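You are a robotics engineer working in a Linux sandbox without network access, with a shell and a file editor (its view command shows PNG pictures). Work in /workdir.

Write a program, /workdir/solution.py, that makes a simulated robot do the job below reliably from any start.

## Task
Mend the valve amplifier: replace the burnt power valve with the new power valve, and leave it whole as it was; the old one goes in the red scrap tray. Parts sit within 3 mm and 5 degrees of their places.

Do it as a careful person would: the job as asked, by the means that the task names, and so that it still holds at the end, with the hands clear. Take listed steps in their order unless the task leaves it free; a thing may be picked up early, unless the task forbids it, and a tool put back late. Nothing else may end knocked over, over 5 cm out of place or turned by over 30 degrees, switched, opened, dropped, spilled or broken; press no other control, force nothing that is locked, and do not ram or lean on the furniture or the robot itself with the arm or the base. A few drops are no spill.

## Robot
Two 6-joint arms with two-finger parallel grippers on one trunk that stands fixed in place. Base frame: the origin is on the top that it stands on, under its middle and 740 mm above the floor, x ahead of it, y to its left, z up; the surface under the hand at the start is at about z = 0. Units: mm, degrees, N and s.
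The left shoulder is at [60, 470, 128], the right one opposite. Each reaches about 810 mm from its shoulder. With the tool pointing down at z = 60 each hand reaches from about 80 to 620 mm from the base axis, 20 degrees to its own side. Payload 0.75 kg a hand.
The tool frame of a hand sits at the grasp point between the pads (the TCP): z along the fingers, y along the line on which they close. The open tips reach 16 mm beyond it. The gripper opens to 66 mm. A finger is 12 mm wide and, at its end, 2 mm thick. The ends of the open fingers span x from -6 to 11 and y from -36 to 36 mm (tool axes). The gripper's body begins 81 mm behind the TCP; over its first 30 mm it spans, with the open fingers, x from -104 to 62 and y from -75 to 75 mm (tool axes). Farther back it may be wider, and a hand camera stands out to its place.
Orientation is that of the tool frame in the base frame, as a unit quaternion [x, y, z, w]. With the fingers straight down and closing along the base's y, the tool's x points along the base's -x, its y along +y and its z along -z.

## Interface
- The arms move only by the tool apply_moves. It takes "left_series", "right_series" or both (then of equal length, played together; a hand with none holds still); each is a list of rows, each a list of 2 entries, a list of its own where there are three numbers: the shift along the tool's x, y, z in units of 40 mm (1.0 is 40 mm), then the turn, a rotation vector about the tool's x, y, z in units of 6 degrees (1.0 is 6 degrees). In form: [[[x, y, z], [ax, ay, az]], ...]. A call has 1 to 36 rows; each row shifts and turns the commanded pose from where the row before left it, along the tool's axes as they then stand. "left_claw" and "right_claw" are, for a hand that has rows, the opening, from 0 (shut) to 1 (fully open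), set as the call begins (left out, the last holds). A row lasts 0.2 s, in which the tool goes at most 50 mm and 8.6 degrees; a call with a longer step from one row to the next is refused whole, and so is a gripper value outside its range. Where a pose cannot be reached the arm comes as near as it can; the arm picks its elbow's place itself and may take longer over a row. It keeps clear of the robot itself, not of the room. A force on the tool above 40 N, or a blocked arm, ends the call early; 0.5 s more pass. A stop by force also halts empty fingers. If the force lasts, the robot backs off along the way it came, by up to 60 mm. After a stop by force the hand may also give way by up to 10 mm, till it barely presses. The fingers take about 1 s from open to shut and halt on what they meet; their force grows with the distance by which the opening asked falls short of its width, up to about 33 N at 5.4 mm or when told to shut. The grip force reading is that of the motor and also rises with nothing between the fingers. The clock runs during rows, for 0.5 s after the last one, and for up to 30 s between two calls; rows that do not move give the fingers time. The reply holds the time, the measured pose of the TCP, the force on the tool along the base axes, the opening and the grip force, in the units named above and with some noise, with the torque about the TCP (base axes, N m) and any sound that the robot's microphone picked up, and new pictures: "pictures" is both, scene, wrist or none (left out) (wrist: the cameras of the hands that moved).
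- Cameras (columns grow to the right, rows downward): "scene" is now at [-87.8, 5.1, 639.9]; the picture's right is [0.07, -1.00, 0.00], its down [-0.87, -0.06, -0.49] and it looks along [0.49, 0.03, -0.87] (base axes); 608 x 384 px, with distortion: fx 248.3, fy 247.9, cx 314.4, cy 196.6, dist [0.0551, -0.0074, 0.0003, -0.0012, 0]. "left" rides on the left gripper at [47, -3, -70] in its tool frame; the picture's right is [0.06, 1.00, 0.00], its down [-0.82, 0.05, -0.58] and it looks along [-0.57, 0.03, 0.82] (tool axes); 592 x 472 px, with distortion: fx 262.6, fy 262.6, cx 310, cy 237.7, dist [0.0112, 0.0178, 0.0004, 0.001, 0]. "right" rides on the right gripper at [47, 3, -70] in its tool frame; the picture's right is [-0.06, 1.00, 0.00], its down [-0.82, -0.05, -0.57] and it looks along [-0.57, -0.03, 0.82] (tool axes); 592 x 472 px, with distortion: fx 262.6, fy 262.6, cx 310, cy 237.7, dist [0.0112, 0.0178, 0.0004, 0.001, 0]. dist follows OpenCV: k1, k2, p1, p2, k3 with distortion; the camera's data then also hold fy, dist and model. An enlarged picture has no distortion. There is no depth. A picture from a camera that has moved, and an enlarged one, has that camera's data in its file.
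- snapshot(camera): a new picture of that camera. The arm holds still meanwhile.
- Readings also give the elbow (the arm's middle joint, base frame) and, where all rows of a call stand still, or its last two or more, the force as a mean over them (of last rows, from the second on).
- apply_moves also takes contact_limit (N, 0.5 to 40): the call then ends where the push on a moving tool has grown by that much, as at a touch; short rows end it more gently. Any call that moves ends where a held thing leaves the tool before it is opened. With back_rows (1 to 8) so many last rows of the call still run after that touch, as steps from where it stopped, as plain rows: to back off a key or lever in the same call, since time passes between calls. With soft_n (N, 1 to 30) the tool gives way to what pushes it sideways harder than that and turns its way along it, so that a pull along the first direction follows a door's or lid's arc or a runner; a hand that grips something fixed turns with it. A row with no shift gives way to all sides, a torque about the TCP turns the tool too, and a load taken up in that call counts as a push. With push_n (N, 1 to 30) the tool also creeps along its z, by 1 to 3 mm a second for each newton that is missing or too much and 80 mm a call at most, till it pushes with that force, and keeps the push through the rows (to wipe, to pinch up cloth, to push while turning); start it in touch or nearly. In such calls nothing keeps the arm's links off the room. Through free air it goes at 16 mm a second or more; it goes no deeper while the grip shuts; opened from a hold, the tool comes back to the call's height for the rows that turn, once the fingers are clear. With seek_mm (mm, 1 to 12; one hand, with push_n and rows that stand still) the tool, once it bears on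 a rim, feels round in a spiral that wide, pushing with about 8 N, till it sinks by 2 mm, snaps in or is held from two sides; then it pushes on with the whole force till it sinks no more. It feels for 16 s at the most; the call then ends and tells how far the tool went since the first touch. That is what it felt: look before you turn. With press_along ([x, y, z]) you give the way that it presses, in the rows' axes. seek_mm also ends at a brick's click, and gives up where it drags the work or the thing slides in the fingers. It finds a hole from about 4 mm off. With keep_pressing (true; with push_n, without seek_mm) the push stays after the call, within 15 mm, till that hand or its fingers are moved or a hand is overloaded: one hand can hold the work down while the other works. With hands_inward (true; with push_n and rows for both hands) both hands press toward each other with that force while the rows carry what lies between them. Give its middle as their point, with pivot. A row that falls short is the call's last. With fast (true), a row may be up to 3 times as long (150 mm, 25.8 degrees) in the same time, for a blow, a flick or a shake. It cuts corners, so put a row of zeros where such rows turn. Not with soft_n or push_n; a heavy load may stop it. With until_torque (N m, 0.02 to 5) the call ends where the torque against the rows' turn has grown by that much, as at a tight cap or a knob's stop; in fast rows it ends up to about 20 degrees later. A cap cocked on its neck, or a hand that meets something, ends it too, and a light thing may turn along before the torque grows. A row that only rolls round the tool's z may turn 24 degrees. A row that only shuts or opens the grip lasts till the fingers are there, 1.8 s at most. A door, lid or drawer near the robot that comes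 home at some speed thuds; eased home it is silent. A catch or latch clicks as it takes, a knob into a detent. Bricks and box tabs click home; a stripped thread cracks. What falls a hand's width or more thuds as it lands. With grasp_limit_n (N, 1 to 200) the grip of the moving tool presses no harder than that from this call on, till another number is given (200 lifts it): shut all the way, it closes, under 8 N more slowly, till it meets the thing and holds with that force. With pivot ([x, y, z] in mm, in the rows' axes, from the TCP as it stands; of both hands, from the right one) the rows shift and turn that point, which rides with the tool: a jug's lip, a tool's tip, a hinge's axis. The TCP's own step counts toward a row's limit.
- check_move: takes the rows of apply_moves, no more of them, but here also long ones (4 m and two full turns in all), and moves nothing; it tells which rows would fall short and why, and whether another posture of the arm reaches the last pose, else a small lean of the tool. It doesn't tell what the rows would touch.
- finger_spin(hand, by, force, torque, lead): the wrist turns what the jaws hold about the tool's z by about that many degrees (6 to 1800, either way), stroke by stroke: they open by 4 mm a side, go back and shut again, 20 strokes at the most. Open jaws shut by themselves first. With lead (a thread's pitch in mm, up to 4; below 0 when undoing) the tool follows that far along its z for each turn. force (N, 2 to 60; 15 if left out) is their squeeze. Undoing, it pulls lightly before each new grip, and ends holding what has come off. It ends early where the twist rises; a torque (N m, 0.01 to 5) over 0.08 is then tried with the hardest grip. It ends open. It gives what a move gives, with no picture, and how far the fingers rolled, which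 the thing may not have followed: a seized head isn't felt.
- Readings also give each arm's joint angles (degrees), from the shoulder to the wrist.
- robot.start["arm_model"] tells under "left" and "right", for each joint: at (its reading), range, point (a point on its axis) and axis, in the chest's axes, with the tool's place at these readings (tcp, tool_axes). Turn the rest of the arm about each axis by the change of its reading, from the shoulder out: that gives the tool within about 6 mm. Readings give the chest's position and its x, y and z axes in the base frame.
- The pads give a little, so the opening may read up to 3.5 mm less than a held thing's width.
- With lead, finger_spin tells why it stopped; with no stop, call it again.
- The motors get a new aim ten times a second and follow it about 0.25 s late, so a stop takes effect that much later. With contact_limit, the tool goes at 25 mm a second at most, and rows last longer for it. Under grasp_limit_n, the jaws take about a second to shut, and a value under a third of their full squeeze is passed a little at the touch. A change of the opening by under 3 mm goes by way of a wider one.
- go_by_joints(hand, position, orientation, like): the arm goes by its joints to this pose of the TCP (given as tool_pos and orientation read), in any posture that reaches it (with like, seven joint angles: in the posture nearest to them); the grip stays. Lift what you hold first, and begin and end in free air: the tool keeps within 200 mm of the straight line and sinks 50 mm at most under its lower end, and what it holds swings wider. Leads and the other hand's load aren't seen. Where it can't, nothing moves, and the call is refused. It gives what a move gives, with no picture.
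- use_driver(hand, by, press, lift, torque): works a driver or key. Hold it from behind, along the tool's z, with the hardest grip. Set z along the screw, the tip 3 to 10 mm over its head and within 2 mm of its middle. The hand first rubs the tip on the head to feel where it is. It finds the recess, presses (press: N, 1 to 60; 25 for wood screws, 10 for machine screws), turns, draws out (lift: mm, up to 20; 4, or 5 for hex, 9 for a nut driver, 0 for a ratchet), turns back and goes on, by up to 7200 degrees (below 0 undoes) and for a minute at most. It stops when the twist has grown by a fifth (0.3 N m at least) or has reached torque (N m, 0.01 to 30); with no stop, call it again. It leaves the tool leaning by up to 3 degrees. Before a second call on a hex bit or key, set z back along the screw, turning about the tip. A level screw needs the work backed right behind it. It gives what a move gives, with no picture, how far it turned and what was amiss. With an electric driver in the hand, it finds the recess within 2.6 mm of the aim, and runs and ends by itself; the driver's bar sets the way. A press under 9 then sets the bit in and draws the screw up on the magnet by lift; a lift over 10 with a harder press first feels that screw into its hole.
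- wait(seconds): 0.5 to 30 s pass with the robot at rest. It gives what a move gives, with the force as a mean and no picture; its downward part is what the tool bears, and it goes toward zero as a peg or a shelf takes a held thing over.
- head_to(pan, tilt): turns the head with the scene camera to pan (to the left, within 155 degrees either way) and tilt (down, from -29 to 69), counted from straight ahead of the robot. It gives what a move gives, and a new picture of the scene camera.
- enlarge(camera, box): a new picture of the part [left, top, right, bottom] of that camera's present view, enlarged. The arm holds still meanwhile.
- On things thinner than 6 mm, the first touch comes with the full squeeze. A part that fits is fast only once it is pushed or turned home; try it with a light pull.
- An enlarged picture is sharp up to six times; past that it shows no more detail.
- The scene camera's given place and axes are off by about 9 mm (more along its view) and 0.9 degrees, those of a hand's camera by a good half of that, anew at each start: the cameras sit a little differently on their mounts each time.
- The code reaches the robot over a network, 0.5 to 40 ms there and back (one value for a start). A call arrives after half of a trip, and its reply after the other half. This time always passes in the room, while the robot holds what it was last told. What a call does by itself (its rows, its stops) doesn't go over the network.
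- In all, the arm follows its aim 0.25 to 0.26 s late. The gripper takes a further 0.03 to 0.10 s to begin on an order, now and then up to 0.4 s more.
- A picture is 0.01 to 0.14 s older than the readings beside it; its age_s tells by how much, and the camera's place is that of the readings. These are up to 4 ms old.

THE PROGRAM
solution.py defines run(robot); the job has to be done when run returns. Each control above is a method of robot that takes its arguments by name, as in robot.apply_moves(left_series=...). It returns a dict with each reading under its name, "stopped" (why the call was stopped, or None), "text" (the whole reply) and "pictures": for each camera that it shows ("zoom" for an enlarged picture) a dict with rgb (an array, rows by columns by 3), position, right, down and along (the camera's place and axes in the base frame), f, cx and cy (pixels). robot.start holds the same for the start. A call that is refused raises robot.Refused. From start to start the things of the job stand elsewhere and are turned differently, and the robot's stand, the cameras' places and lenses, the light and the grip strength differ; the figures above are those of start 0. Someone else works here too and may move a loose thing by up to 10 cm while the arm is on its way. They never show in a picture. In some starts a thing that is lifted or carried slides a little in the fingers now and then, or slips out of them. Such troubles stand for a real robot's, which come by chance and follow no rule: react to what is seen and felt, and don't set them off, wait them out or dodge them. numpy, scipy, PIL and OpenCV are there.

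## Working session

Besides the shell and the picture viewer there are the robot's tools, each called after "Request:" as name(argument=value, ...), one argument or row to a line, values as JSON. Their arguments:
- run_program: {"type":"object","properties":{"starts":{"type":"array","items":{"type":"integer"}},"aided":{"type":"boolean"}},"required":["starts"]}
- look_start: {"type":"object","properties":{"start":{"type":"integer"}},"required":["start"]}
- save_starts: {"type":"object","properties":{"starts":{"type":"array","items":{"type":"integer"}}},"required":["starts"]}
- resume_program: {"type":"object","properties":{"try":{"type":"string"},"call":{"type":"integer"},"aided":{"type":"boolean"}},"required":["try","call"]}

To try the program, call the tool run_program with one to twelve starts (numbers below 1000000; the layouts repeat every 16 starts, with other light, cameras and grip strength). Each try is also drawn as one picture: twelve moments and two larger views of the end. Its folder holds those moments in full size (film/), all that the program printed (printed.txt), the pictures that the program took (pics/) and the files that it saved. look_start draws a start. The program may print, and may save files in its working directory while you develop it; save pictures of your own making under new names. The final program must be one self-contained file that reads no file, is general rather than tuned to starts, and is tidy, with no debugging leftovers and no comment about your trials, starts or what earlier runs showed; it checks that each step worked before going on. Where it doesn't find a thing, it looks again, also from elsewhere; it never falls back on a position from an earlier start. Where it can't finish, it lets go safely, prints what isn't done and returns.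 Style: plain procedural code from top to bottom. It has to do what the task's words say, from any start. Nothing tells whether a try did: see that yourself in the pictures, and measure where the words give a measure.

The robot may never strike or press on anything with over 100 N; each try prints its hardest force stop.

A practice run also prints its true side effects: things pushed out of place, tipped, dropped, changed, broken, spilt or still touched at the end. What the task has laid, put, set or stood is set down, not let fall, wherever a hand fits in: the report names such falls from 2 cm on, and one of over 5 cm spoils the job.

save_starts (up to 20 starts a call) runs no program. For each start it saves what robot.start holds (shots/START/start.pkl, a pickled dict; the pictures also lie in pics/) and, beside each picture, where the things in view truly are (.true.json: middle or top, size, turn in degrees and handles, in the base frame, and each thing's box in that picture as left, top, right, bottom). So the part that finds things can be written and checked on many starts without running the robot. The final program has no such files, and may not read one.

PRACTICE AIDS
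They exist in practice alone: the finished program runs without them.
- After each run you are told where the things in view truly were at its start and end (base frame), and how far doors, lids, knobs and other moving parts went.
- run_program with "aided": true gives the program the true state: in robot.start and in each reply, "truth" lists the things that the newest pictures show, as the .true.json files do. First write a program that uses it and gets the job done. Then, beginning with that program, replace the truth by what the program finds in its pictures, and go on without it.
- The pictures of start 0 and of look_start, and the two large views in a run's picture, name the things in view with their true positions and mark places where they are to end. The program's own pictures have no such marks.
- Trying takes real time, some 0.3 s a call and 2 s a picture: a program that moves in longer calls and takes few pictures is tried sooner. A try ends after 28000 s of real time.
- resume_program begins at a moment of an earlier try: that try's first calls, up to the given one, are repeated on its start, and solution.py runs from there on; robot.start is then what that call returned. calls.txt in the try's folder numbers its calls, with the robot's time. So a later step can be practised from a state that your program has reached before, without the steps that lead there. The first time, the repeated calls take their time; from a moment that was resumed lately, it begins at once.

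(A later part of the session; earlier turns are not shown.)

```bash
cd /workdir; cat head.py vis.py vis2.py parts.py
```

```text
"""Replaces the burnt power valve of a valve amplifier.

The cage comes off, the burnt valve is laid in the scrap tray, the new valve is plugged in with its stripe toward the
arrow on the chassis, and the cage goes back on. Things are found by fitting the outlines of their shapes to the
pictures; the amplifier serves as the reference against which the cameras and the arms are corrected.
Lengths are in mm, angles in degrees, and poses are 4 x 4 matrices.
"""
import itertools

import cv2
import numpy as np
from numpy.linalg import inv, norm
from scipy.linalg import block_diag
from scipy.ndimage import maximum_filter1d, uniform_filter1d
from scipy.spatial import ConvexHull
from scipy.spatial.transform import Rotation


# ---------------------------------------------------------------- poses

def frame(position=(0, 0, 0), turn=(0, 0, 0)):
    """A 4 x 4 pose from a position (mm) and a rotation vector (degrees) or matrix."""
    pose = np.eye(4)
    pose[:3, 3] = position
    pose[:3, :3] = turn if np.ndim(turn) == 2 else cv2.Rodrigues(np.radians(turn))[0]
    return pose


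def gap(a, b):
    """Shift (mm) and turn (degrees) from pose a to pose b, in their common axes."""
    turn = Rotation.from_matrix(b[:3, :3] @ a[:3, :3].T).as_rotvec(degrees=True)
    return np.r_[b[:3, 3] - a[:3, 3], turn]


def nudged(pose, step):
    """The pose shifted, and turned about its own origin, by a step as gap() gives it."""
    return frame(pose[:3, 3] + step[:3], frame(turn=step[3:])[:3, :3] @ pose[:3, :3])


def raised(pose, height):
    return frame((0, 0, height)) @ pose


def turned(z=0, y=0, x=0):
    """A turn about z, then about the new y, then about the new x."""
    return frame(turn=(0, 0, z)) @ frame(turn=(0, y, 0)) @ frame(turn=(x, 0, 0))


def stands(pose):
    return pose[2, 2] > 0.7


def heading(vector):
    return np.degrees(np.arctan2(vector[1], vector[0]))


def wrapped(degrees):
    return (degrees + 180) % 360 - 180


def carried(pose, points):
    return np.asarray(points, float) @ pose[:3, :3].T + pose[:3, 3]


def unit(v):
    v = np.asarray(v, float)
    return v / np.maximum(norm(v, axis=-1, keepdims=True), 1e-9)


# ---------------------------------------------------------------- shapes

BLACK, GREY, CREAM, WHITE = (45, 43, 40), (150, 148, 138), (225, 215, 180), (205, 200, 190)
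RED, SCARLET, BROWN, WOOD, MIRROR = (150, 35, 30), (255, 85, 75), (100, 65, 35), (175, 125, 60), (75, 72, 66)


def solid(points, colour, traced=True):
    """A convex solid. Without a colour it only hides things; untraced, its outline is not used."""
    points = np.array(points, float)
    hull = ConvexHull(points)
    faces = hull.equations
    edges = [(corners[k - 1], corners[k - 2], i, j)
             for i, corners in enumerate(hull.simplices) for k, j in enumerate(hull.neighbors[i])
             if j > i and faces[i, :3] @ faces[j, :3] < 0.99999]
    triangles = points[hull.simplices]
    areas = np.cumsum(norm(np.cross(triangles[:, 1] - triangles[:, 0], triangles[:, 2] - triangles[:, 0]), axis=1) / 2)
    triangles = triangles[np.searchsorted(areas, np.arange(0, areas[-1], 60))]
    skin = np.einsum('nk,nkc->nc', np.random.default_rng(0).dirichlet([0.4] * 3, len(triangles)), triangles)
    middle = (points.min(0) + points.max(0)) / 2
    return dict(points=points, skin=np.vstack([skin, points[::len(points) // 20 + 1]]), faces=faces,
                planes=np.unique(faces.round(6), axis=0), edges=np.array(edges),
                colour=np.array(colour or (np.nan,) * 3, float), traced=traced and colour is not None,
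                middle=middle, radius=norm(points - middle, axis=1).max())


def block(xs, ys, zs, colour, rounding=0, traced=True):
    points = []
    for sides in itertools.product((0, 1), repeat=3):
        corner = np.array([sorted(span)[side] for span, side in zip((xs, ys, zs), sides)], float)
        outward = 2 * np.array(sides) - 1
        ways = [w for w in itertools.product((0, 0.414, 1), repeat=3) if max(w) == 1 and min(w) != 0.414]
        points += [corner + outward * rounding * (unit(w) - 1) for w in ways] if rounding else [corner]
    return solid(points, colour, traced)


def lathe(profile, colour, at=(0, 0, 0), traced=True):
    """A solid of revolution about z from (radius, height) pairs."""
    angles = np.radians(np.arange(0, 360, 10))
    return solid([np.add(at, (r * np.cos(a), r * np.sin(a), z)) for r, z in profile for a in angles], colour, traced)


def placed(solids, pose):
    return [dict(solid(carried(pose, part['points']), None), colour=part['colour'], traced=part['traced'])
            for part in solids]


def masked(solids):
    return [dict(part, colour=np.full(3, np.nan), traced=False) for part in solids]


# ---------------------------------------------------------------- fitting shapes to pictures

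def camera_pose(picture):
    axes = np.c_[picture['right'], picture['down'], picture['along']]
    return frame(picture['position'], Rotation.from_matrix(axes).as_matrix())


def view_of(picture, pose):
    """A picture with the pose that its camera is taken to have, and the pixels by which it may be off."""
    return dict(rgb=picture['rgb'].astype(np.float32), pose=pose, dist=np.array(picture.get('dist', [0.0] * 5)),
                f=np.array([picture['f'], picture.get('fy', picture['f'])]), c=np.array([picture['cx'], picture['cy']]),
                play=0.01)


def pixels(view, points):
    local = (np.asarray(points, float) - view['pose'][:3, 3]) @ view['pose'][:3, :3]
    x, y = np.moveaxis(np.clip(local[..., :2] / np.maximum(local[..., 2:], 1), -2, 2), -1, 0)
    k1, k2, p1, p2, k3 = view['dist']
    r = x * x + y * y
    grow = 1 + r * (k1 + r * (k2 + r * k3))
    bent = [x * grow + 2 * p1 * x * y + p2 * (r + 2 * x * x), y * grow + p1 * (r + 2 * y * y) + 2 * p2 * x * y]
    return np.stack(bent, -1) * view['f'] + view['c']


def in_picture(view, spots, margin=3):
    return ((spots > margin) & (spots < np.array(view['rgb'].shape[1::-1]) - 1 - margin)).all(-1)


def sample(image, spots):
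    """Image values at an array of pixel places."""
    grid = np.float32(spots).reshape(-1, spots.shape[-2], 2)
    values = cv2.remap(image, grid, None, cv2.INTER_LINEAR, borderMode=cv2.BORDER_REPLICATE)
    return values.reshape(spots.shape[:-1] + image.shape[2:])


def cast(bodies, eye, ways):
    """Distance and colour of what each ray meets first; bodies are (solids, pose) pairs."""
    depth, colour = np.full(len(ways), np.inf), np.tile(np.array(GREY, float), (len(ways), 1))
    for solids, pose in bodies:
        start, local = carried(inv(pose), eye), ways @ pose[:3, :3]
        for part in solids:
            toward = part['middle'] - start
            near = np.flatnonzero(toward @ toward - (local @ toward) ** 2 < part['radius'] ** 2)
            slope = local[near] @ part['planes'][:, :3].T + 1e-12
            reach = -(part['planes'][:, :3] @ start + part['planes'][:, 3]) / slope
            enter, leave = np.where(slope < 0, reach, 0).max(1), np.where(slope > 0, reach, np.inf).min(1)
            hit = (enter < leave) & (enter < depth[near])
            depth[near[hit]], colour[near[hit]] = enter[hit], part['colour']
    return depth, colour


def outline(view, solids, pose, others=(), spacing=5):
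    """Points on the visible outline (body axes), the outward normals in the picture and the colour steps there."""
    eye = view['pose'][:3, 3]
    start = carried(inv(pose), eye)
    points, normals, colours = [], [], []
    for part in solids:
        if not part['traced']:
            continue
        facing = part['faces'][:, :3] @ start + part['faces'][:, 3] > 0
        rim = part['edges'][facing[part['edges'][:, 2]] != facing[part['edges'][:, 3]]]
        a, b = part['points'][rim[:, 0]], part['points'][rim[:, 1]]
        lengths = norm(unit(a - start) - unit(b - start), axis=1) * view['f'][0] + 1e-9
        along = np.arange(spacing / 2, lengths.sum(), spacing)
        edge = np.searchsorted(np.cumsum(lengths), along)
        share = (np.cumsum(lengths)[edge] - along) / lengths[edge]
        outward = unit(np.cross(a - start, b - start))
        outward *= np.sign(outward @ (start - part['points'].mean(0)))[:, None]
        points.append(a[edge] + (b - a)[edge] * share[:, None])
        normals.append(outward[edge])
        colours.append(np.tile(part['colour'], (len(edge), 1)))
    points, normals, colours = np.vstack(points), np.vstack(normals) @ pose[:3, :3].T, np.vstack(colours)
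    keep = in_picture(view, pixels(view, carried(pose, points)))
    points, normals, colours = points[keep], normals[keep], colours[keep]
    sight = carried(pose, points) - eye
    distance = norm(sight, axis=1)
    pixel = normals * distance[:, None] / view['f'][0]
    depth, behind = cast([(solids, pose), *others], eye, unit(np.vstack([sight + k * pixel for k in (-2, 0.3, 2)])))
    depth, behind = depth.reshape(3, -1), behind.reshape(3, -1, 3)
    step = behind[1] - colours
    keep = (depth[1] > distance - 1.5) & (norm(step, axis=1) > 60)
    keep &= (norm(behind[0] - colours, axis=1) < 1) & (norm(behind[2] - behind[1], axis=1) < 60)
    across = unit(pixels(view, eye + sight + np.cross(unit(sight), pixel)) - pixels(view, eye + sight))
    return points[keep], np.c_[across[:, 1], -across[:, 0]][keep], unit(step[keep])


def find_edges(view, spots, normals, steps, reach):
    """For each spot: how far along its normal the matching edge lies (pixels), and how clear it is (0 to 1)."""
    offsets = np.arange(-reach - 1.5, reach + 1.6, 0.5)
    lines = spots[:, None] + normals[:, None] * offsets[:, None]
    sideways = (normals[:, ::-1] * (1, -1))[:, None]
    profile = sum(sample(view['rgb'], lines + k * sideways) for k in (-1.2, 0, 1.2)) / 3
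    rise = np.einsum('nkc,nc->nk', profile[:, 4:] - profile[:, :-4], steps)
    clear = np.clip(rise / (0.4 * profile[:, 2:-2].mean(2) + 10), 0, 1)[:, 1:-1]
    clear *= (rise[:, 1:-1] >= rise[:, :-2]) & (rise[:, 1:-1] > rise[:, 2:]) & (clear > 0.2)
    offsets = offsets[3:-3]
    best = np.argmax(clear / (1 + (offsets / reach) ** 2), 1)
    rows = np.arange(len(best))
    before, at, after = (rise[rows, best + k] for k in range(3))
    fine = np.clip((after - before) / np.maximum(2 * at - before - after, 1e-6), -1, 1) / 4
    return offsets[best] + fine, clear[rows, best]


def fit(sightings, pose, spread, reaches=(10, 7, 5, 3, 2, 2)):
    """Moves a body until its outline lies on the edges of all sightings (view, solids, other bodies).

    spread is how far it may move (mm along and degrees about its own axes); each view may shift by its play.
    Returns the pose, the share of the outline that matches in each view, and the pose's covariance."""
    expected, axes, drifts = pose, np.kron(np.eye(2), pose[:3, :3]), np.zeros((len(sightings), 2))
    stiffness = block_diag(axes / np.square(spread) @ axes.T, *[np.eye(2) / s[0]['play'] ** 2 for s in sightings])
    for reach in reaches:
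        slopes, offsets, clarity = [], [], []
        for (view, solids, others), drift, column in zip(sightings, drifts, np.eye(len(sightings))):
            view = dict(view, c=view['c'] + drift)
            points, normals, steps = outline(view, solids, pose, others)
            spots = pixels(view, carried(pose, points))
            moved = [pixels(view, carried(nudged(pose, d), points)) for d in np.eye(6) * 0.01]
            slopes.append(np.c_[((moved - spots) * normals).sum(2).T / 0.01, np.kron(column, normals)])
            found = find_edges(view, spots, normals, steps, reach) if len(points) else np.zeros((2, 0))
            offsets.append(found[0])
            clarity.append(found[1])
        a, b, step = np.vstack(slopes), np.hstack(offsets), np.zeros(len(stiffness))
        for width in reach * np.array([1, 0.7, 0.5, 0.3, 0.25]):
            weighted = a.T * 0.2 * np.hstack(clarity) / (1 + ((b - a @ step) / width) ** 2) ** 2
            covariance = inv(weighted @ a + stiffness)
            step = covariance @ (weighted @ b + stiffness @ np.r_[gap(pose, expected), -drifts.ravel()])
        pose, drifts = nudged(pose, step[:6]), drifts + step[6:].reshape(-1, 2)
    match = [(abs(b - a @ step) < 1.2) @ np.minimum(c / 0.6, 1) / max(len(b), 25)
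             for a, b, c in zip(slopes, offsets, clarity)]
    return pose, np.array(match), covariance[:6, :6]


def edge_map(view, blur):
    """Gradients of the blurred logarithmic picture: rows by columns by colour, along x and along y."""
    soft = cv2.GaussianBlur(np.log(view['rgb'] + 20), (0, 0), blur)
    return [np.gradient(soft, axis=axis) * blur for axis in (1, 0)]


def rate(view, edges, solids, pose, changes, others=(), count=120):
    """How well the outline lies on edges after each of many changes (4 x 4, base axes) of the pose."""
    points, normals, steps = outline(view, solids, pose, others, 3)
    if len(points) < 8:
        return np.zeros(len(changes))
    some = slice(None, None, len(points) // count + 1)
    spots = pixels(view, carried(pose, points[some]) @ changes[:, :3, :3].transpose(0, 2, 1) + changes[:, None, :3, 3])
    rise = sum((sample(edges[k], spots) * steps[some]).sum(2) * normals[some, k] for k in (0, 1))
    return (np.tanh(5 * rise) * in_picture(view, spots)).mean(1)


def likely_poses(sightings, guesses, changes, blur, count):
    """Rates every change of every guessed pose. Returns the best poses that look unlike one another."""
    rating = 0
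    for view, solids, others in sightings:
        edges = edge_map(view, np.hypot(blur, 0.7 * view['play']))
        rating = rating + np.array([rate(view, edges, solids, guess, changes, others) for guess in guesses])
    corners = np.vstack([part['points'][::9] for part in solids])
    looks, poses = [], []
    for index in np.argsort(-rating, axis=None)[:100 * count]:
        pose = changes[index % len(changes)] @ guesses[index // len(changes)]
        spots = pixels(view, carried(pose, corners))
        if len(poses) < count and all(np.median(norm(spots - look, axis=1)) > 2.5 * blur for look in looks):
            looks.append(spots)
            poses.append(pose)
    return poses


def best_fit(sightings, poses, spread, blur):
    fits = [fit(sightings, pose, spread, (3 * blur, 2 * blur, blur + 1, 3, 2, 2)) for pose in poses]
    return max(fits, key=lambda result: result[1].sum(), default=(None, [0], None))


def search(sightings, guesses, changes, spread, blur):
    return best_fit(sightings, likely_poses(sightings, guesses, changes, blur, 4), spread, blur)


def shifts(extent, step):
    ticks = np.arange(-extent, extent + 0.01, step)
    return np.array([frame((x, y, 0), np.eye(3)) for x in ticks for y in ticks])


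def slides(tool):
    """The ways in which a thing may have slid between the pads."""
    pads = tool @ frame((0, 0, 8))
    steps = itertools.product(np.arange(-9, 10, 1.5), np.arange(-9, 22, 3), np.arange(-18, 19, 2))
    return pads @ np.array([frame((x, 0, z), (0, turn, 0)) for x, z, turn in steps]) @ inv(pads)


def swings(view, extent):
    """Turns about a camera, for when it does not look quite where it is taken to."""
    ticks = np.arange(-extent, extent + 0.01, 0.75)
    turns = Rotation.from_rotvec(list(itertools.product(ticks, ticks, ticks[::3])), degrees=True).as_matrix()
    return view['pose'] @ np.array([frame(turn=turn) for turn in turns]) @ inv(view['pose'])


# ---------------------------------------------------------------- the things, each in its own axes (mm)

def cage_solids():
    parts = [block((-94, 94), (-6, 6), (92, 93.6), BLACK), block((-22, 22), (-6, 6), (93.6, 112), CREAM, 3.4)]
    for s in (-1, 1):
        parts.append(block((92.8 * s, 95 * s), (-28, 28), (0, 93.6), BLACK))
        parts.append(block((-94, 94), (14.5 * s, 17.5 * s), (92, 93.6), BLACK))
        parts += [block((-94, 94), (25.5 * s, 28 * s), zs, BLACK) for zs in ((0, 7.3), (86.6, 93.6))]
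        parts += [block((x - 1.2, x + 1.2), (25.7 * s, 28 * s), (3, 90), BLACK)
                  for x in (-75, -45, -30, -15, 15, 30, 45, 75)]
    return parts


def valve_solids(height, base, glass, dome):
    """From the tip of the spigot up; the white stripe faces -y."""
    cap = [(14 * np.cos(a), height - 14.5 * (1 - np.sin(a))) for a in np.radians([0, 15, 30, 45, 60, 75, 88])]
    return [lathe([(15.95, 14.1), (15.95, 33.2), (15, 34.2)], base), lathe([(14, 34.2), cap[0]], glass),
            lathe(cap, dome), lathe([(4.5, 0), (10, 3), (10, 14)], None)]


def amplifier_solids():
    parts = [block((-150, 150), (-85, 85), (0, 62), GREY, traced=False),
             block((-146.5, 146.5), (-85.3, -85), (10.7, 56.7), CREAM),
             block((-134.9, -55.3), (28.8, 57.1), (62, 133.6), BLACK),
             block((-126.6, -63.5), (11.2, 74.7), (68, 127.6), BLACK, 8.4),
             block((74.3, 135.7), (31.5, 54.3), (62, 116.5), BLACK),
             block((80.7, 129.4), (17.2, 68.6), (67.6, 110.8), BLACK, 8.4),
             lathe([(18, 62), (18, 128)], None, (8, 42, 0))]
    parts += [block((84 * s, 93 * s), (-71, -19), (62, 72), None) for s in (-1, 1)]
    parts += [solid([(x + dx, y, z) for dx, y in ((0, -62), (3.9, -69.9), (-3.9, -69.9)) for z in (62, 62.2)], WHITE)
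              for x in (-60, 0, 60)]
    parts.append(lathe([(15, 62), (15, 66)], CREAM, (0, -45.1, 0)))
    parts += [lathe([(1.6, 66), (1.6, 66.1)], BLACK, (8.74 * np.cos(a), 8.74 * np.sin(a) - 45.1, 0))
              for a in np.radians(np.arange(22.5, 360, 45))]
    parts += placed(valve_solids(78.8, RED, None, MIRROR), frame((-60, -45.1, 52)))
    return parts + placed(valve_solids(87, BROWN, None, MIRROR), frame((60, -45.1, 52)))


def tray_solids():
    angles = np.radians([quarter + k for quarter in range(0, 360, 90) for k in (0.1, 45, 89.9)])
    ribs = [[(*np.sign(outward) * (64.5, 49.5) + r * outward, z) for r, z in ((8, 0), (10.7, 30), (8, 30), (5, 0))]
            for outward in np.c_[np.cos(angles), np.sin(angles)]]
    walls = [solid(ribs[k - 1] + ribs[k], SCARLET) for k in range(len(ribs))]
    return walls + [block((-68, 68), (-53, 53), (0, 4), SCARLET, traced=False)]


def finger_solids(width):
    tip = [(-2, -0.5, 16), (7.8, -0.5, 16), (-2, 1.1, 16), (7.8, 1.1, 16),
           (-18, 4, -26), (15.9, 4, -26), (-18, 18, -26), (15.9, 20.3, -26)]
    root = [(x, y, z) for xs, ys, z in [((-19, 20), (2, 22), -25), ((-30, 31), (4, 28), -45), ((-24, 24), (5, 28), -76)]
            for x in xs for y in ys]
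    return [solid([(x, s * (y + width / 2), z) for x, y, z in points], colour)
            for s in (-1, 1) for points, colour in ((tip, BLACK), (root, None))]


def trunk_solids():
    mast = solid([(x - 0.25 * z, y, z) for x in (-18, 30) for y in (-22, 22) for z in (0, 480)], None)
    feet = [lathe([(110, 0), (110, 40), (65, 130), (50, 170)], None, (60, y, 0)) for y in (-470, 470)]
    return [lathe([(54, 0), (54, 27)], None), block((-33, 33), (-33, 33), (0, 90), None, 8), mast, *feet]


SHAPES = {'trunk': trunk_solids(), 'amplifier': amplifier_solids(), 'cage': cage_solids(), 'tray': tray_solids(),
          'burnt valve': valve_solids(95.9, BLACK, BROWN, BROWN), 'new valve': valve_solids(94.4, BLACK, None, MIRROR),
          'holder': [block((-45, 45), (-40, 40), (0, 23), WOOD), lathe([(11.3, 23), (11.3, 23.1)], BROWN)]}
GRIPPER = [block(xs, (-half, half), zs, None) for xs, half, zs in [
    ((-24, 24), 77, (-100, -74)), ((20, 64), 11, (-95, -72)), ((-42, 32), 28, (-135, -86)),
    ((-116, -40), 25, (-140, -97)), ((-30, 30), 30, (-225, -135))]]
LINK = [block((-35, 35), (-35, 35), (-20, 310), None)]
SEATS = {'amplifier': frame(), 'cage': frame((0, -45, 62)), 'burnt valve': frame((0, -45.1, 52)),
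         'new valve': frame((0, -45.1, 52))}
AS_FOUND = ('amplifier', 'cage', 'burnt valve')
WHOLE = [part for name in AS_FOUND for part in placed(SHAPES[name], SEATS[name])]
```

```bash
cd /workdir; cat stripe.py arm.py; sed -n 1,100p cal.py; sed -n 175,201p cal.py
```

```text
# ---------------------------------------------------------------- the new valve's stripe

FAINT_STRIPE, CLEAR_STRIPE = 1.3, 3.3


def stripe_turn(view, pose, others):
    """How far the valve is turned from this pose by its white stripe (degrees), and how clearly the stripe shows."""
    turns = np.arange(0, 360, 0.5)
    ring = np.c_[np.sin(np.radians(turns)), -np.cos(np.radians(turns)), 0 * turns]
    levels = [(16.2, z) for z in (17, 20, 23, 26, 29, 32)] + [(15.5, 34.0)] * 2
    points = carried(pose, [ring * r + (0, 0, z) for r, z in levels])
    sight = (points - view['pose'][:3, 3]).reshape(-1, 3)
    depth = cast([(SHAPES['new valve'], pose), *others], view['pose'][:3, 3], unit(sight))[0]
    spots = pixels(view, points)
    shown = (depth > norm(sight, axis=1) - 0.1).reshape(len(levels), -1) & in_picture(view, spots)
    light = uniform_filter1d(sample(view['rgb'], spots).min(2), 7, mode='wrap')
    shown &= np.roll(shown, 18, 1) & np.roll(shown, -18, 1)
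    beside = np.maximum(np.roll(light, 18, 1), np.roll(light, -18, 1))
    ridge = (np.clip((light - beside) / (light + 10), 0, 1) * shown).sum(0)
    near = (np.argmax(ridge) + np.arange(-20, 21)) % len(turns)
    profile = (light[:, near] * shown[:, near[20], None]).sum(0)
    profile = np.clip((profile - profile.min()) / (np.ptp(profile) + 1e-6), 0.3, 0.7) - 0.3
    turn = turns[near[20]] + profile @ np.arange(-10, 10.1, 0.5) / (profile.sum() + 1e-6)
    return wrapped(turn), ridge.max()


def by_its_stripe(world, pose, sightings):
    """The new valve's pose turned as its stripe tells. After a clear sight, a faint one only corrects it a little."""
    turn, clarity = max((stripe_turn(view, pose, others) for view, _, others in sightings), key=lambda seen: seen[1])
    note('stripe', *[np.array(stripe_turn(view, pose, others)) for view, _, others in sightings])  #DEV
    if clarity < min(world['stripe'], FAINT_STRIPE if abs(turn) < 20 else CLEAR_STRIPE):
        return pose
    world['stripe'] = max(world['stripe'], clarity)
    return pose @ turned(turn)


# ---------------------------------------------------------------- the arm's geometry

JOINTS = [0, 1, 3, 4, 5, 6]
LOWEST, HIGHEST = np.array([-165, -90, 30, -160, 20, -165]), np.array([165, 66, 160, 160, 121, 165])
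FAULT_SPREAD = np.array([1.2, 0.8, 0.8, 3, 3, 3,  # offsets of the joints (degrees)
                         14, 14, 3,  # shift of the arm's foot (mm)
                         1.5, 0.5, 1.5, 0.3, 0.3, 0.3])  # shift and turn of the camera on the hand


def kinematics(hand, angles):
    """Tool pose as the motors tell it, its change for a degree of each joint, and the joints' places."""
    model, pose, axes, points = hand['model'], frame(hand['chest']), [], []
    for joint, angle in zip(JOINTS, angles):
        axis, point = unit(model['axis'][joint]), np.array(model['point'][joint])
        axes.append(pose[:3, :3] @ axis)
        points.append(carried(pose, point))
        pose = pose @ frame(point, axis * (angle - model['at'][joint])) @ frame(-point, np.eye(3))
    pose = pose @ hand['first tool']
    return pose, np.c_[np.radians(np.cross(axes, pose[:3, 3] - points)), axes].T, np.array(points)


def refined(hand, angles, pose, damping=0.01):
    now, slopes, _ = kinematics(hand, angles)
    return angles + np.linalg.solve(slopes.T @ slopes + damping * np.eye(6), slopes.T @ gap(now, pose))


def tool_pose(hand, angles=None, fault=None):
    """Where the tool truly is."""
    fault = hand['fault'] if fault is None else fault
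    return frame(fault[6:9]) @ kinematics(hand, (hand['angles'] if angles is None else angles) + fault[:6])[0]


def eye_pose(hand, angles, fault):
    return tool_pose(hand, angles, fault) @ nudged(hand['mount'], fault[9:])


def posture(hand, pose):
    """The joint readings at which the tool truly has this pose; the elbow comes out straight if it is too far."""
    model, pose = hand['model'], frame(-hand['fault'][6:9]) @ pose
    shoulder, elbow, wrist = np.array(model['point'])[[1, 3, 5]]
    upper, fore = norm(elbow - shoulder), norm(wrist - elbow)
    x, y, z = (np.array([wrist, carried(pose @ inv(hand['first tool']), wrist) - hand['chest']]) - shoulder).T
    bend = np.arccos(np.clip((x * x + y * y + z * z - upper ** 2 - fore ** 2) / (2 * upper * fore), -1, 1))
    rise = np.arctan2(z, np.hypot(x, y)) + np.arctan2(fore * np.sin(bend), upper + fore * np.cos(bend))
    change = np.diff(np.degrees([model['axis'][0][2] * np.arctan2(y, x), -rise, bend]))[:, 0]
    angles = np.r_[np.array(model['at'])[JOINTS[:3]] + change, 0, 0, 0]
    straight, slopes, _ = kinematics(hand, angles)
    signs = np.sign((slopes[3:, 3:] * straight[:3, [2, 1, 2]]).sum(0))
    turn = straight[:3, :3].T @ pose[:3, :3]
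    angles[3:] = (signs[0] * heading(signs[1] * turn[:, 2]), np.degrees(np.arccos(np.clip(turn[2, 2], -1, 1))),
                  signs[2] * heading(signs[1] * turn[2, :2] * (-1, 1)))
    return (refined(hand, angles, pose) if bend[1] > 0.1 else angles) - hand['fault'][:6]


def in_range(angles, slack=0):
    return bool(np.all((angles > LOWEST - slack) & (angles < HIGHEST + slack)))


# ---------------------------------------------------------------- what stands where

def pose_of(world, name):
    for hand in world['hands']:
        if hand['load'] == name:
            return tool_pose(hand) @ hand['hold']
    return world['poses'][name]


def bodies(world, but=(), eye=None):
    """Everything that may show in a picture of that hand's camera, or else of the scene camera."""
    found = [(SHAPES[name], pose_of(world, name)) for name in world['poses'] if name not in but]
    for hand in world['hands']:
        found.append((masked(hand['fingers']) + ([] if hand is eye else GRIPPER), tool_pose(hand)))
        _, slopes, points = kinematics(hand, hand['angles'] + hand['fault'][:6])
        for a, b in points[[[1, 2], [2, 4]]] + hand['fault'][6:9]:
            found.append((LINK, frame(a, np.c_[np.cross(slopes[3:, 2], unit(b - a)), slopes[3:, 2], unit(b - a)])))
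    return found


def nearness(world, points, but):
    """How near (mm, 40 at most) points come to the table and what stands on it; below 0 they are inside."""
    least = min(40, points[:, 2].min())
    for name in world['poses'].keys() - set(but):
        local = carried(inv(world['poses'][name]), points)
        for part in SHAPES[name]:
            near = local[np.square(local - part['middle']).sum(1) < (part['radius'] + max(least, 0)) ** 2]
            if len(near):
                least = min(least, (near @ part['planes'][:, :3].T + part['planes'][:, 3]).max(1).min())
    return least


def clearance(world, hand, angles, skin, but=()):
    """How near the forearm and these points of the tool come to anything."""
    joints = kinematics(hand, angles + hand['fault'][:6])[2] + hand['fault'][6:9]
    forearm = np.linspace(joints[2], joints[4], 12)[:, None] + 35 * np.r_[np.eye(3), -np.eye(3)]
    return nearness(world, np.vstack([carried(tool_pose(hand, angles), skin), *forearm]), but)


def skin_of(solids):
    return np.vstack([part['skin'] for part in solids])


def laden_skin(hand):
    load = [carried(hand['hold'], skin_of(SHAPES[hand['load']]))] if hand['load'] else []
    return np.vstack([skin_of(hand['fingers'] + GRIPPER), *load])


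def reaches(world, hand, poses, skin, but=(), room=6):
    """Whether the tool can go through these poses in one posture of the arm, with room around it."""
    path = []
    for pose in poses:
        path.append(posture(hand, pose))
        if not in_range(path[-1]) or abs(path[-1] - path[0]).max() > 70:
            return False
    return all(clearance(world, hand, angles, skin, but) > room for angles in path)


# ---------------------------------------------------------------- moving

FRICTION = np.array([0.32, 0.72, 0.42, 0.08, 0.12, 0.2])  # half the dead band of each joint, degrees
SAG = 0.15  # degrees that a joint hangs back for each mm by which a degree of it lifts the tool


def take_reading(hand, reply, lost=False):
    side = hand['side']
    read = frame(reply[side + '_tool_pos'], Rotation.from_quat(reply[side + '_orientation']).as_matrix())
    hand['angles'] = refined(hand, np.array(reply[side + '_joint angles'])[JOINTS], read, 4)
    hand['width'] = reply[side + '_gripper_width']
    hand['fingers'] = finger_solids(hand['width'])
    if lost:
        hand['command'] = held_up(hand, hand['angles'])


def has_lost_load(hand):
    return hand['load'] and hand['width'] < hand['load width'] - 5


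def held_up(hand, angles):
    return angles + SAG * kinematics(hand, angles)[1][2]


def between(a, b, mm, degrees):
    step = gap(a, b)
    count = int(np.ceil(max(norm(step[:3]) / mm, norm(step[3:]) / degrees, 1e-6)))
    return [nudged(a, step * k / count) for k in range(1, count + 1)]


def send(robot, hand, commands, **options):
    """Plays commanded joint angles as rows. Returns the last reply, with the text of all."""
    last, rows, text = kinematics(hand, hand['command'])[0], [], ''
    for angles in commands:
        for pose in between(last, kinematics(hand, angles)[0], 40, 8):
            step = gap(np.eye(4), inv(last) @ pose)
            rows.append([(step[:3] / 40).tolist(), (step[3:] / 6).tolist()])
            last = pose
    hand['command'] = commands[-1]
    for first in range(0, len(rows), 36):
        reply = robot.apply_moves(**{hand['side'] + '_series': rows[first:first + 36]}, **options)
        text += reply['text']
        short = reply['stopped'] or ('out of reach' in text and 'out of reach')
        take_reading(hand, reply, lost=bool(short))
        if has_lost_load(hand):
            raise RuntimeError(f"the {hand['load']} slipped out of the fingers")
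        if short:
            raise RuntimeError(f"the {hand['side']} arm stopped short ({short})")
    return dict(reply, text=text)


def follow(robot, hand, path, touching=False):
    """Goes through joint angles, leading each joint by its friction and letting go of that lead at the end."""
    lead, commands = np.zeros(6), []
    for before, angles in zip([hand['angles'], *path], path):
        lead = np.clip(lead + 10 * (angles - before), -FRICTION, FRICTION)
        commands.append(held_up(hand, angles) + lead)
    reply = send(robot, hand, commands + commands[-1:] * 3 + [commands[-1] - lead])
    if not touching:
        hand['command'] = hand['command'] + 0.5 * np.clip(hand['angles'] - path[-1], -1, 1)
    return reply


def ease_off(robot, hand):
    """Stops pressing: the command comes back to where the arm is."""
    follow(robot, hand, [hand['angles']], touching=True)


def glide(robot, hand, pose, step=10, touching=False):
    """Takes the tool straight to a pose."""
    path = [posture(hand, stop) for stop in between(tool_pose(hand), pose, step, 4)]
    if not in_range(path[-1], slack=6) or abs(np.diff([hand['angles'], *path], axis=0)).max() > 30:
        raise RuntimeError(f"the {hand['side']} arm cannot reach its goal")
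    return follow(robot, hand, path, touching)


def settle(robot, hand, pose):
    """Glides to a pose in free air and corrects until the tool is close to it."""
    for _ in range(5):
        glide(robot, hand, pose)
        miss = gap(pose, tool_pose(hand))
        if norm(miss[:2]) < 0.9 and abs(miss[2]) < 1.5:
            break
    note('settle', _, miss)  #DEV


def travel(robot, world, hand, pose):
    """Takes the tool to a pose by the joints, lifting the arm at the shoulder over whatever is in the way."""
    goal, shoulder = posture(hand, pose), np.eye(6)[1]
    if not in_range(goal, slack=6):
        raise RuntimeError(f"the {hand['side']} arm cannot reach its goal")
    skin = laden_skin(hand)
    path = np.linspace(hand['angles'], goal, int((abs(goal - hand['angles']) / (3, 3, 4, 6, 6, 6)).max()) + 2)
    lifts = [next((lift for lift in range(0, 44, 2)
                   if clearance(world, hand, angles - lift * shoulder, skin, [hand['load']]) > 20), None)
             for angles in path]
    if None in lifts:
        raise RuntimeError(f"the {hand['side']} arm has no free way")
    lifts = maximum_filter1d(lifts, 5)
    lifts = np.minimum(np.maximum.accumulate(lifts), np.maximum.accumulate(lifts[::-1])[::-1])
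    follow(robot, hand, [*(path - np.outer(lifts, shoulder)), goal])
    note('travel', hand['side'], pose[:3, 3], goal.round(), lifts[[0, len(lifts) // 2, -1]], gap(pose, tool_pose(hand))[:3])  #DEV


def rise_clear(robot, world, hand):
    """Lifts the tool straight up until nothing is near it or its load."""
    poses = [raised(tool_pose(hand), z) for z in range(10, 131, 10)]
    poses = [pose for pose in poses if in_range(posture(hand, pose), slack=5)]
    for pose in poses:
        if pose is poses[-1] or clearance(world, hand, posture(hand, pose), laden_skin(hand), [hand['load']]) > 15:
            glide(robot, hand, pose, 6)
            break


def grip(robot, hand, opening):
    send(robot, hand, [hand['command']] * 5, **{hand['side'] + '_claw': opening / 66})


def park(robot, world, place=(330, 400), but=None):
    """Takes the empty hands up and aside."""
    for hand in world['hands']:
        pose = frame((place[0], np.copysign(place[1], hand['shoulder'][1]), 290), (0, 180, 0))
        if hand is not but and not hand['load'] and norm(gap(pose, tool_pose(hand))) > 40:
            travel(robot, world, hand, pose)


# ---------------------------------------------------------------- looking

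def around(solids, pose, margin):
    return np.vstack([carried(pose, skin_of(solids)) + margin * way for way in np.r_[np.eye(3), -np.eye(3)]])


def look_around(robot, world, pan=0):
    picture = robot.head_to(pan=pan, tilt=65)['pictures']['scene']
    world['overview'] = view_of(picture, camera_pose(picture) @ world['head fault'])
    return world['overview']


def scene_view(robot, world, points):
    """An enlarged picture of the scene camera that holds these points."""
    size = np.array(world['overview']['rgb'].shape[1::-1])
    spots = np.clip(pixels(world['overview'], points), 0, size)
    half = size / 2 * np.clip((np.ptp(spots, axis=0) / size).max(), 1 / 6, 1)
    middle = np.clip((spots.min(0) + spots.max(0)) / 2, half, size - half)
    box = np.round(np.r_[middle - half, middle + half]).astype(int).tolist()
    picture = robot.enlarge(camera='scene', box=box)['pictures']['zoom']
    return view_of(picture, camera_pose(picture) @ world['head fault'])


def hand_view(robot, hand):
    picture = send(robot, hand, [hand['command']], pictures='wrist')['pictures'][hand['side']]
    return view_of(picture, eye_pose(hand, hand['angles'], hand['fault']))


def learn(hand):
    """Fits the hand's faults to all its sightings of the amplifier; the newest counts most."""
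    for _ in range(2):
        fault, normal = hand['fault'], np.diag(FAULT_SPREAD ** -2)
        pull = -normal @ fault
        for age, (angles, seen, truly, covariance) in enumerate(hand['fixes'][::-1]):
            misses = np.array([gap(truly, eye_pose(hand, angles, fault + d) @ seen) for d in np.eye(16, 15) * 0.01])
            slopes = (misses[:15] - misses[15]).T / 0.01
            play = np.array([0.03, 0.04, 0.04, 0.1, 0.1, 0.1, 0.3, 0.3, 0.3]) * (1 if age else 0.25)
            weight = inv(4 * covariance + slopes[:, :9] * play ** 2 @ slopes[:, :9].T)
            normal, pull = normal + slopes.T @ weight @ slopes, pull - slopes.T @ weight @ misses[15]
        hand['fault'] = fault + np.linalg.solve(normal, pull)


def take_bearings(robot, world, hand, solids=SHAPES['amplifier'], but=('amplifier',), doubt=3):
    """A picture of the hand's camera; where it shows the amplifier, that tells where the hand truly is."""
    view, amplifier = hand_view(robot, hand), world['poses']['amplifier']
    guesses = [amplifier] if hand['fixes'] else shifts(22, 22) @ amplifier
    seen, match, covariance = search([(view, solids, bodies(world, but, hand))], guesses, swings(view, doubt),
                                     (20, 20, 20, 5, 5, 5), 2)
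    note('fix', match, gap(view['pose'], amplifier @ inv(seen) @ view['pose']), np.sqrt(np.diag(covariance))[[0, 3]])  #DEV
    if match[0] > 0.6 and np.trace(covariance[3:, 3:]) < 12:
        hand['fixes'].append((hand['angles'], inv(view['pose']) @ seen, amplifier, covariance))
        learn(hand)
    return dict(view, pose=eye_pose(hand, hand['angles'], hand['fault']))


# ---------------------------------------------------------------- finding things

TABLE_EDGE = -50  # x behind which only the floor shows
ON_CHASSIS = 45  # a thing whose foot is higher than this rests on the amplifier
REDNESS = {'tray': (2, 9), 'holder': (1.45, 3), 'burnt valve': (1.4, 3), 'new valve': (0, 1.55)}  # red over blue
ON_ITS_SIDE = {'valve': frame((-48, 0, 16.5), (0, 91.5, 0)), 'cage': frame((0, 50, 28), (90, 0, 0))}


def resting_spread(name, pose, shift=(15, 0.5), turn=(0.3, 10)):
    """A spread in a resting thing's own axes from (level, upright) pairs; a valve's spin does not show."""
    upright = np.argmax(abs(pose[2, :3])) == np.arange(3)
    spread = np.r_[np.where(upright, *shift[::-1]), np.where(upright, *turn[::-1])]
    return np.r_[spread[:5], 0.01] if 'valve' in name else spread


def ways_to_rest(name):
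    """Poses in which a thing may rest around the origin: those standing, then those lying."""
    turns = [0] if 'valve' in name else range(0, 360 if name == 'amplifier' else 180, 6)
    lying = [[turned(a) @ pose for a in range(0, 360, 9)] for kind, pose in ON_ITS_SIDE.items() if kind in name]
    return [[turned(a) for a in turns], *lying]


def has_room(world, name, pose):
    """Whether a thing could be there: over the table, and inside neither the amplifier nor the robot."""
    loose = world['poses'].keys() - {'amplifier', 'trunk'}
    middles = carried(pose, [part['middle'] for part in SHAPES[name]])
    return pose[0, 3] > TABLE_EDGE and nearness(world, middles, [name, *loose]) > -8


def colour_fits(view, name, pose, others):
    """Whether a thing that is told by its colour is as much redder than grey as it should be."""
    if name not in REDNESS:
        return True
    points = carried(pose, skin_of([part for part in SHAPES[name] if part['colour'][0] > BLACK[0]]))
    ways, eye = unit(points - view['pose'][:3, 3]), view['pose'][:3, 3]
    spots = pixels(view, points[cast(others, eye, ways)[0] > norm(points - eye, axis=1)])
    if len(spots) < 10:
        return False
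    red, _, blue = np.median(sample(view['rgb'], spots), 0) + 10
    note('colour', name, red / blue)  #DEV
    return REDNESS[name][0] < red / blue < REDNESS[name][1]


        if any(spot(robot, world, name, [place], extent) for place, extent in patches):
            return
    raise RuntimeError(f'the {name} is nowhere to be seen')


def bare_places(robot, world, start, keep_off):
    """Poses on bare table with room for the cage: near the start pose, little turned, away from the named things."""
    view = look_around(robot, world)
    grid = np.moveaxis(np.mgrid[-100:760:10, -700:701:10, 0:1], 0, -1)[:, :, 0].astype(float)
    points, spots, eye = grid.reshape(-1, 3), pixels(view, grid), view['pose'][:3, 3]
    light = sample(np.log(cv2.GaussianBlur(view['rgb'], (0, 0), 1) + 10), spots)
    light -= np.median(light[10:65, 25:-25].reshape(-1, 3), 0)
    bare = (np.ptp(light, axis=2) < 0.15) & (abs(light.mean(2)) < 0.45) & in_picture(view, spots)
    bare &= sample(np.hypot(*edge_map(view, 1)).mean(2), spots) < 0.05
    bare &= np.isinf(cast(bodies(world), eye, unit(points - eye))[0]).reshape(bare.shape)
    room = 10 * cv2.distanceTransform(np.pad(np.uint8(bare), 1), cv2.DIST_L2, 5)[1:-1, 1:-1]
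    cost = norm(points - start[:3, 3], axis=1)
    cost += sum(2 * np.maximum(0, 230 - norm(points - world['poses'][name][:3, 3], axis=1)) for name in keep_off)
    cost += 4 * np.maximum(0, np.min([norm(points - hand['shoulder'], axis=1) for hand in world['hands']], 0) - 450)
    places = []
    for turn in range(-90, 91, 15):
        pose = turned(heading(start[:, 0]) + turn)
        cells = [(grid + x * pose[:3, 0] - points[0])[..., 1::-1] / 10 for x in (-70, 0, 70)]
        least = np.min([sample(room, cell) for cell in cells], 0).ravel()
        rating = cost + 6 * np.maximum(0, 85 - least) + abs(turn)
        places += [(rating[i], frame(points[i]) @ pose) for i in np.flatnonzero(least > 55)[::5]]
    return [pose for _, pose in sorted(places, key=lambda item: item[0])[:400]]
```

```bash
cd /workdir; cat hnd.py; cat inj.py
```

```text
# ---------------------------------------------------------------- handling things

PAD = frame((2.5, 0, 10))  # where the pads bear on a thing, in the tool's axes


def grasp(height, azimuth, lean):
    """A pose of the tool in a thing's axes: the camera toward the azimuth, the wrist leaning that way too."""
    return frame((0, 0, height)) @ turned(azimuth, lean, 180) @ inv(PAD)


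def jaws(name, tool):
    """How thick a thing is where that grasp takes it, and how far to open for it."""
    if 'valve' in name:
        return 27, 48
    return (11.5, 22) if abs(tool[1, 1]) > 0.7 else (43, 62)


def headroom(name, pose):
    """How far over this pose a thing is free to go sideways."""
    if 'valve' in name:
        return 55 if stands(pose) else 40
    return max(60, 167 - pose[2, 3]) if pose[2, 3] > ON_CHASSIS else 40


def hand_with(world, name):
    return next((hand for hand in world['hands'] if hand['load'] == name), None)


def nearest_hands(world, *poses):
    return sorted(world['hands'], key=lambda hand: sum(norm(hand['shoulder'] - pose[:3, 3]) for pose in poses))


def seat_of(world, name):
    return world['poses']['amplifier'] @ SEATS[name]


def first_goal(world, hand, name, tool, goals, room):
    """The first of these poses of a thing at which, and over which, the hand can hold it by that grasp."""
    skin = skin_of(finger_solids(jaws(name, tool)[1]) + GRIPPER)
    for goal in goals:
        stops = [goal @ tool, raised(goal @ tool, headroom(name, goal))]
        if reaches(world, hand, stops, skin[skin[:, 2] < 0], [name], room):
            return goal
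    return None


def choose(world, name, options, goals):
    """A hand, and the first (pose, grasp) option by which it can bring the thing to one of the goals."""
    near, far = nearest_hands(world, options[0][0], goals[0])
    for hand, room in ((near, 12), (near, 5), (far, 12), (far, 5), (near, 2), (far, 2)):
        for pose, tool in options:
            if all(first_goal(world, hand, name, tool, stops, room) is not None for stops in ([pose], goals)):
                note('choose', hand['side'], room, [i for i, o in enumerate(options) if o[0] is pose and o[1] is tool])  #DEV
                world['poses'][name] = pose
                return hand, tool
    raise RuntimeError(f'no hand can reach the {name}')


def check_place(robot, world, hand, name):
    """Measures a resting thing with the hand's camera, and returns that view."""
    view, pose, others = take_bearings(robot, world, hand), world['poses'][name], bodies(world, [name], hand)
    spread = resting_spread(name, pose, (6, 2), (0.5, 4))
    pose, match, _ = search([(view, SHAPES[name], others)], [pose], shifts(12, 1.5), spread, 3)
    note('check', name, match, gap(world['poses'][name], pose), tru(name))  #DEV
    if match[0] < 0.45:
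        raise RuntimeError(f'the {name} is no longer where it was')
    world['poses'][name] = pose
    return view


def check_hold(robot, world, hand):
    """Measures how the load sits in the fingers, with the hand's camera and the scene camera. Tells if it showed."""
    name = hand['load']
    near = take_bearings(robot, world, hand)
    pose = pose_of(world, name)
    far = scene_view(robot, world, around(SHAPES[name], pose, 20))
    far['play'] = 0.5 + norm(gap(pose, seat_of(world, name))[:2]) / 30
    sightings = [(far, SHAPES[name], bodies(world, [name])), (near, SHAPES[name], bodies(world, [name], hand))]
    spread = (3, 3, 3, 3, 3, 0.01 if 'valve' in name else 3)
    kept, slid = fit(sightings, pose, spread), search(sightings, [pose], slides(tool_pose(hand)), spread, 3)
    pose, match, _ = slid if slid[1].sum() > kept[1].sum() + 0.15 else kept
    note('hold', name, match, round(kept[1].sum() - slid[1].sum(), 2), gap(hand['hold'], inv(tool_pose(hand)) @ pose), pose[:3, 3], np.degrees(np.arccos(pose[2, 2])), tru(name))  #DEV
    if match.sum() < 0.8:
        return False
    if name == 'new valve' and world['stripe']:
        pose = by_its_stripe(world, pose, sightings)
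    hand['hold'] = inv(tool_pose(hand)) @ pose
    return True


def take_hold(robot, world, name, options, goals):
    """Shuts the fingers on a thing, looking at it again on the way down. Returns the hand."""
    hand, tool = choose(world, name, options, goals)
    (thickness, opening), hover = jaws(name, tool), min(55, headroom(name, world['poses'][name]))
    park(robot, world, but=hand)
    grip(robot, hand, opening)
    travel(robot, world, hand, raised(world['poses'][name] @ tool, hover))
    for height in (hover - 12, 0):
        check_place(robot, world, hand, name)
        settle(robot, hand, raised(world['poses'][name] @ tool, height))
    grip(robot, hand, 0)
    note('width', hand['width'], tru(name))  #DEV
    if abs(hand['width'] - thickness) > 4:
        grip(robot, hand, max(opening, min(66, hand['width'] + 10)))
        raise RuntimeError(f'the fingers missed the {name}')
    hand.update({'load': name, 'load width': hand['width'], 'hold': inv(tool_pose(hand)) @ world['poses'][name]})
    return hand


def pick(robot, world, name, options, goals):
    """Takes hold of a thing and lifts it straight up. Returns the hand."""
    hand = take_hold(robot, world, name, options, goals)
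    start = tool_pose(hand)
    glide(robot, hand, raised(start, 25), 4, touching=True)
    if gap(start, tool_pose(hand))[2] < 12:
        let_go(robot, world, hand)
        raise RuntimeError(f'the {name} does not come free')
    glide(robot, hand, raised(start, headroom(name, world['poses'][name])))
    return hand


def carry(robot, world, hand, goals):
    """Brings the load over the first goal that the hand can reach, and returns that goal."""
    name = hand['load']
    for room in (10, 2):
        goal = first_goal(world, hand, name, inv(hand['hold']), goals, room)
        if goal is not None:
            travel(robot, world, hand, raised(goal, headroom(name, goal)) @ inv(hand['hold']))
            return goal
    raise RuntimeError(f'the {name} cannot be brought to its place as it is held')


def lower(robot, hand, goal, height, step=3):
    """Lowers the load toward that height over its goal. Returns the height it came to, and whether it snapped in."""
    reply = glide(robot, hand, raised(goal, height) @ inv(hand['hold']), step, touching=True)
    note('lower', height, gap(goal, tool_pose(hand) @ hand['hold']), reply[hand['side'] + '_contact_force'][2])  #DEV
    return gap(goal, tool_pose(hand) @ hand['hold'])[2], 'snap' in reply['text']


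def let_go(robot, world, hand):
    """Opens the fingers, with no push left on the load, and lifts them clear."""
    name = hand['load']
    ease_off(robot, hand)
    world['poses'][name], hand['load'] = pose_of(world, name), None
    grip(robot, hand, jaws(name, hand['hold'])[1])
    rise_clear(robot, world, hand)


def set_down(robot, world, hand, goal):
    """Lowers the load until what is under it bears it, and lets go."""
    lower(robot, hand, goal, 10, 6)
    for height in (-4, -8, -12):
        if lower(robot, hand, goal, height, 2)[0] > height + 3:
            break
    let_go(robot, world, hand)


def line_up(robot, world, hand, goal, height):
    """Holds the load at that height right over its goal, by the cameras."""
    for _ in range(3):
        settle(robot, hand, raised(goal, height) @ inv(hand['hold']))
        if not check_hold(robot, world, hand):
            raise RuntimeError(f"the {hand['load']} cannot be made out in the fingers")
        miss = gap(goal, pose_of(world, hand['load']))
        if norm(miss[3:]) > 25:
            raise RuntimeError(f"the {hand['load']} has turned in the fingers")
        if norm(miss[:2]) < 1.3 and norm(miss[3:]) < 1.5:
            break


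def push_home(robot, hand, seat, depth):
    """Pushes the load into its seat, harder each time unless it bears on the rim. Tells if it snapped home."""
    for push in (0, 6, 12, 17):
        height, home = lower(robot, hand, seat, -push)
        if home or height > depth - 5:
            break
    ease_off(robot, hand)
    return home


def plug_in(robot, world, hand, depth):
    """Plugs the load into its seat of that depth, anew if it jams or sits askew; then lets go and looks at it."""
    name = hand['load']
    seat = seat_of(world, name)
    for _ in range(5):
        line_up(robot, world, hand, seat, depth + 5)
        if push_home(robot, hand, seat, depth):
            check_hold(robot, world, hand)
            if abs(gap(seat, pose_of(world, name))[5]) < 3:
                let_go(robot, world, hand)
                if not is_seated(robot, world, name):
                    raise RuntimeError(f'the {name} does not sit in its place')
                return
        glide(robot, hand, raised(tool_pose(hand), depth + 11 - gap(seat, pose_of(world, name))[2]), 4)
    raise RuntimeError(f'the {name} does not go into its seat')


def is_seated(robot, world, name):
    """Whether the scene camera shows a part in its place on the amplifier."""
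    park(robot, world)
    seat, others = seat_of(world, name), bodies(world, [name])
    view = scene_view(robot, world, around(SHAPES[name], seat, 15))
    lifts, spread = np.array([frame((0, 0, z)) for z in range(0, 16, 2)]), resting_spread(name, seat, (1, 6), (2, 3))
    pose, match, _ = search([(view, SHAPES[name], others)], [seat], lifts, spread, 2)
    miss = gap(seat, pose)
    note('seated', name, match, miss, tru(name))  #DEV
    if match[0] > 0.55:
        world['poses'][name] = pose
    return match[0] > 0.55 and norm(miss[:3]) < 3 and norm(miss[3:]) < 4
INJECT={0:[('drop','cage',1,3,.15),('skip',)],
 1:[('drop','cage',1,3,.25),('skip',)],
 3:[('drop','burnt valve',1,3,.2),('stop',)],
 2:[('drop','new valve',1,3,1.)],
 13:[('drop','cage',1,3,.2),('skip',)]}
```

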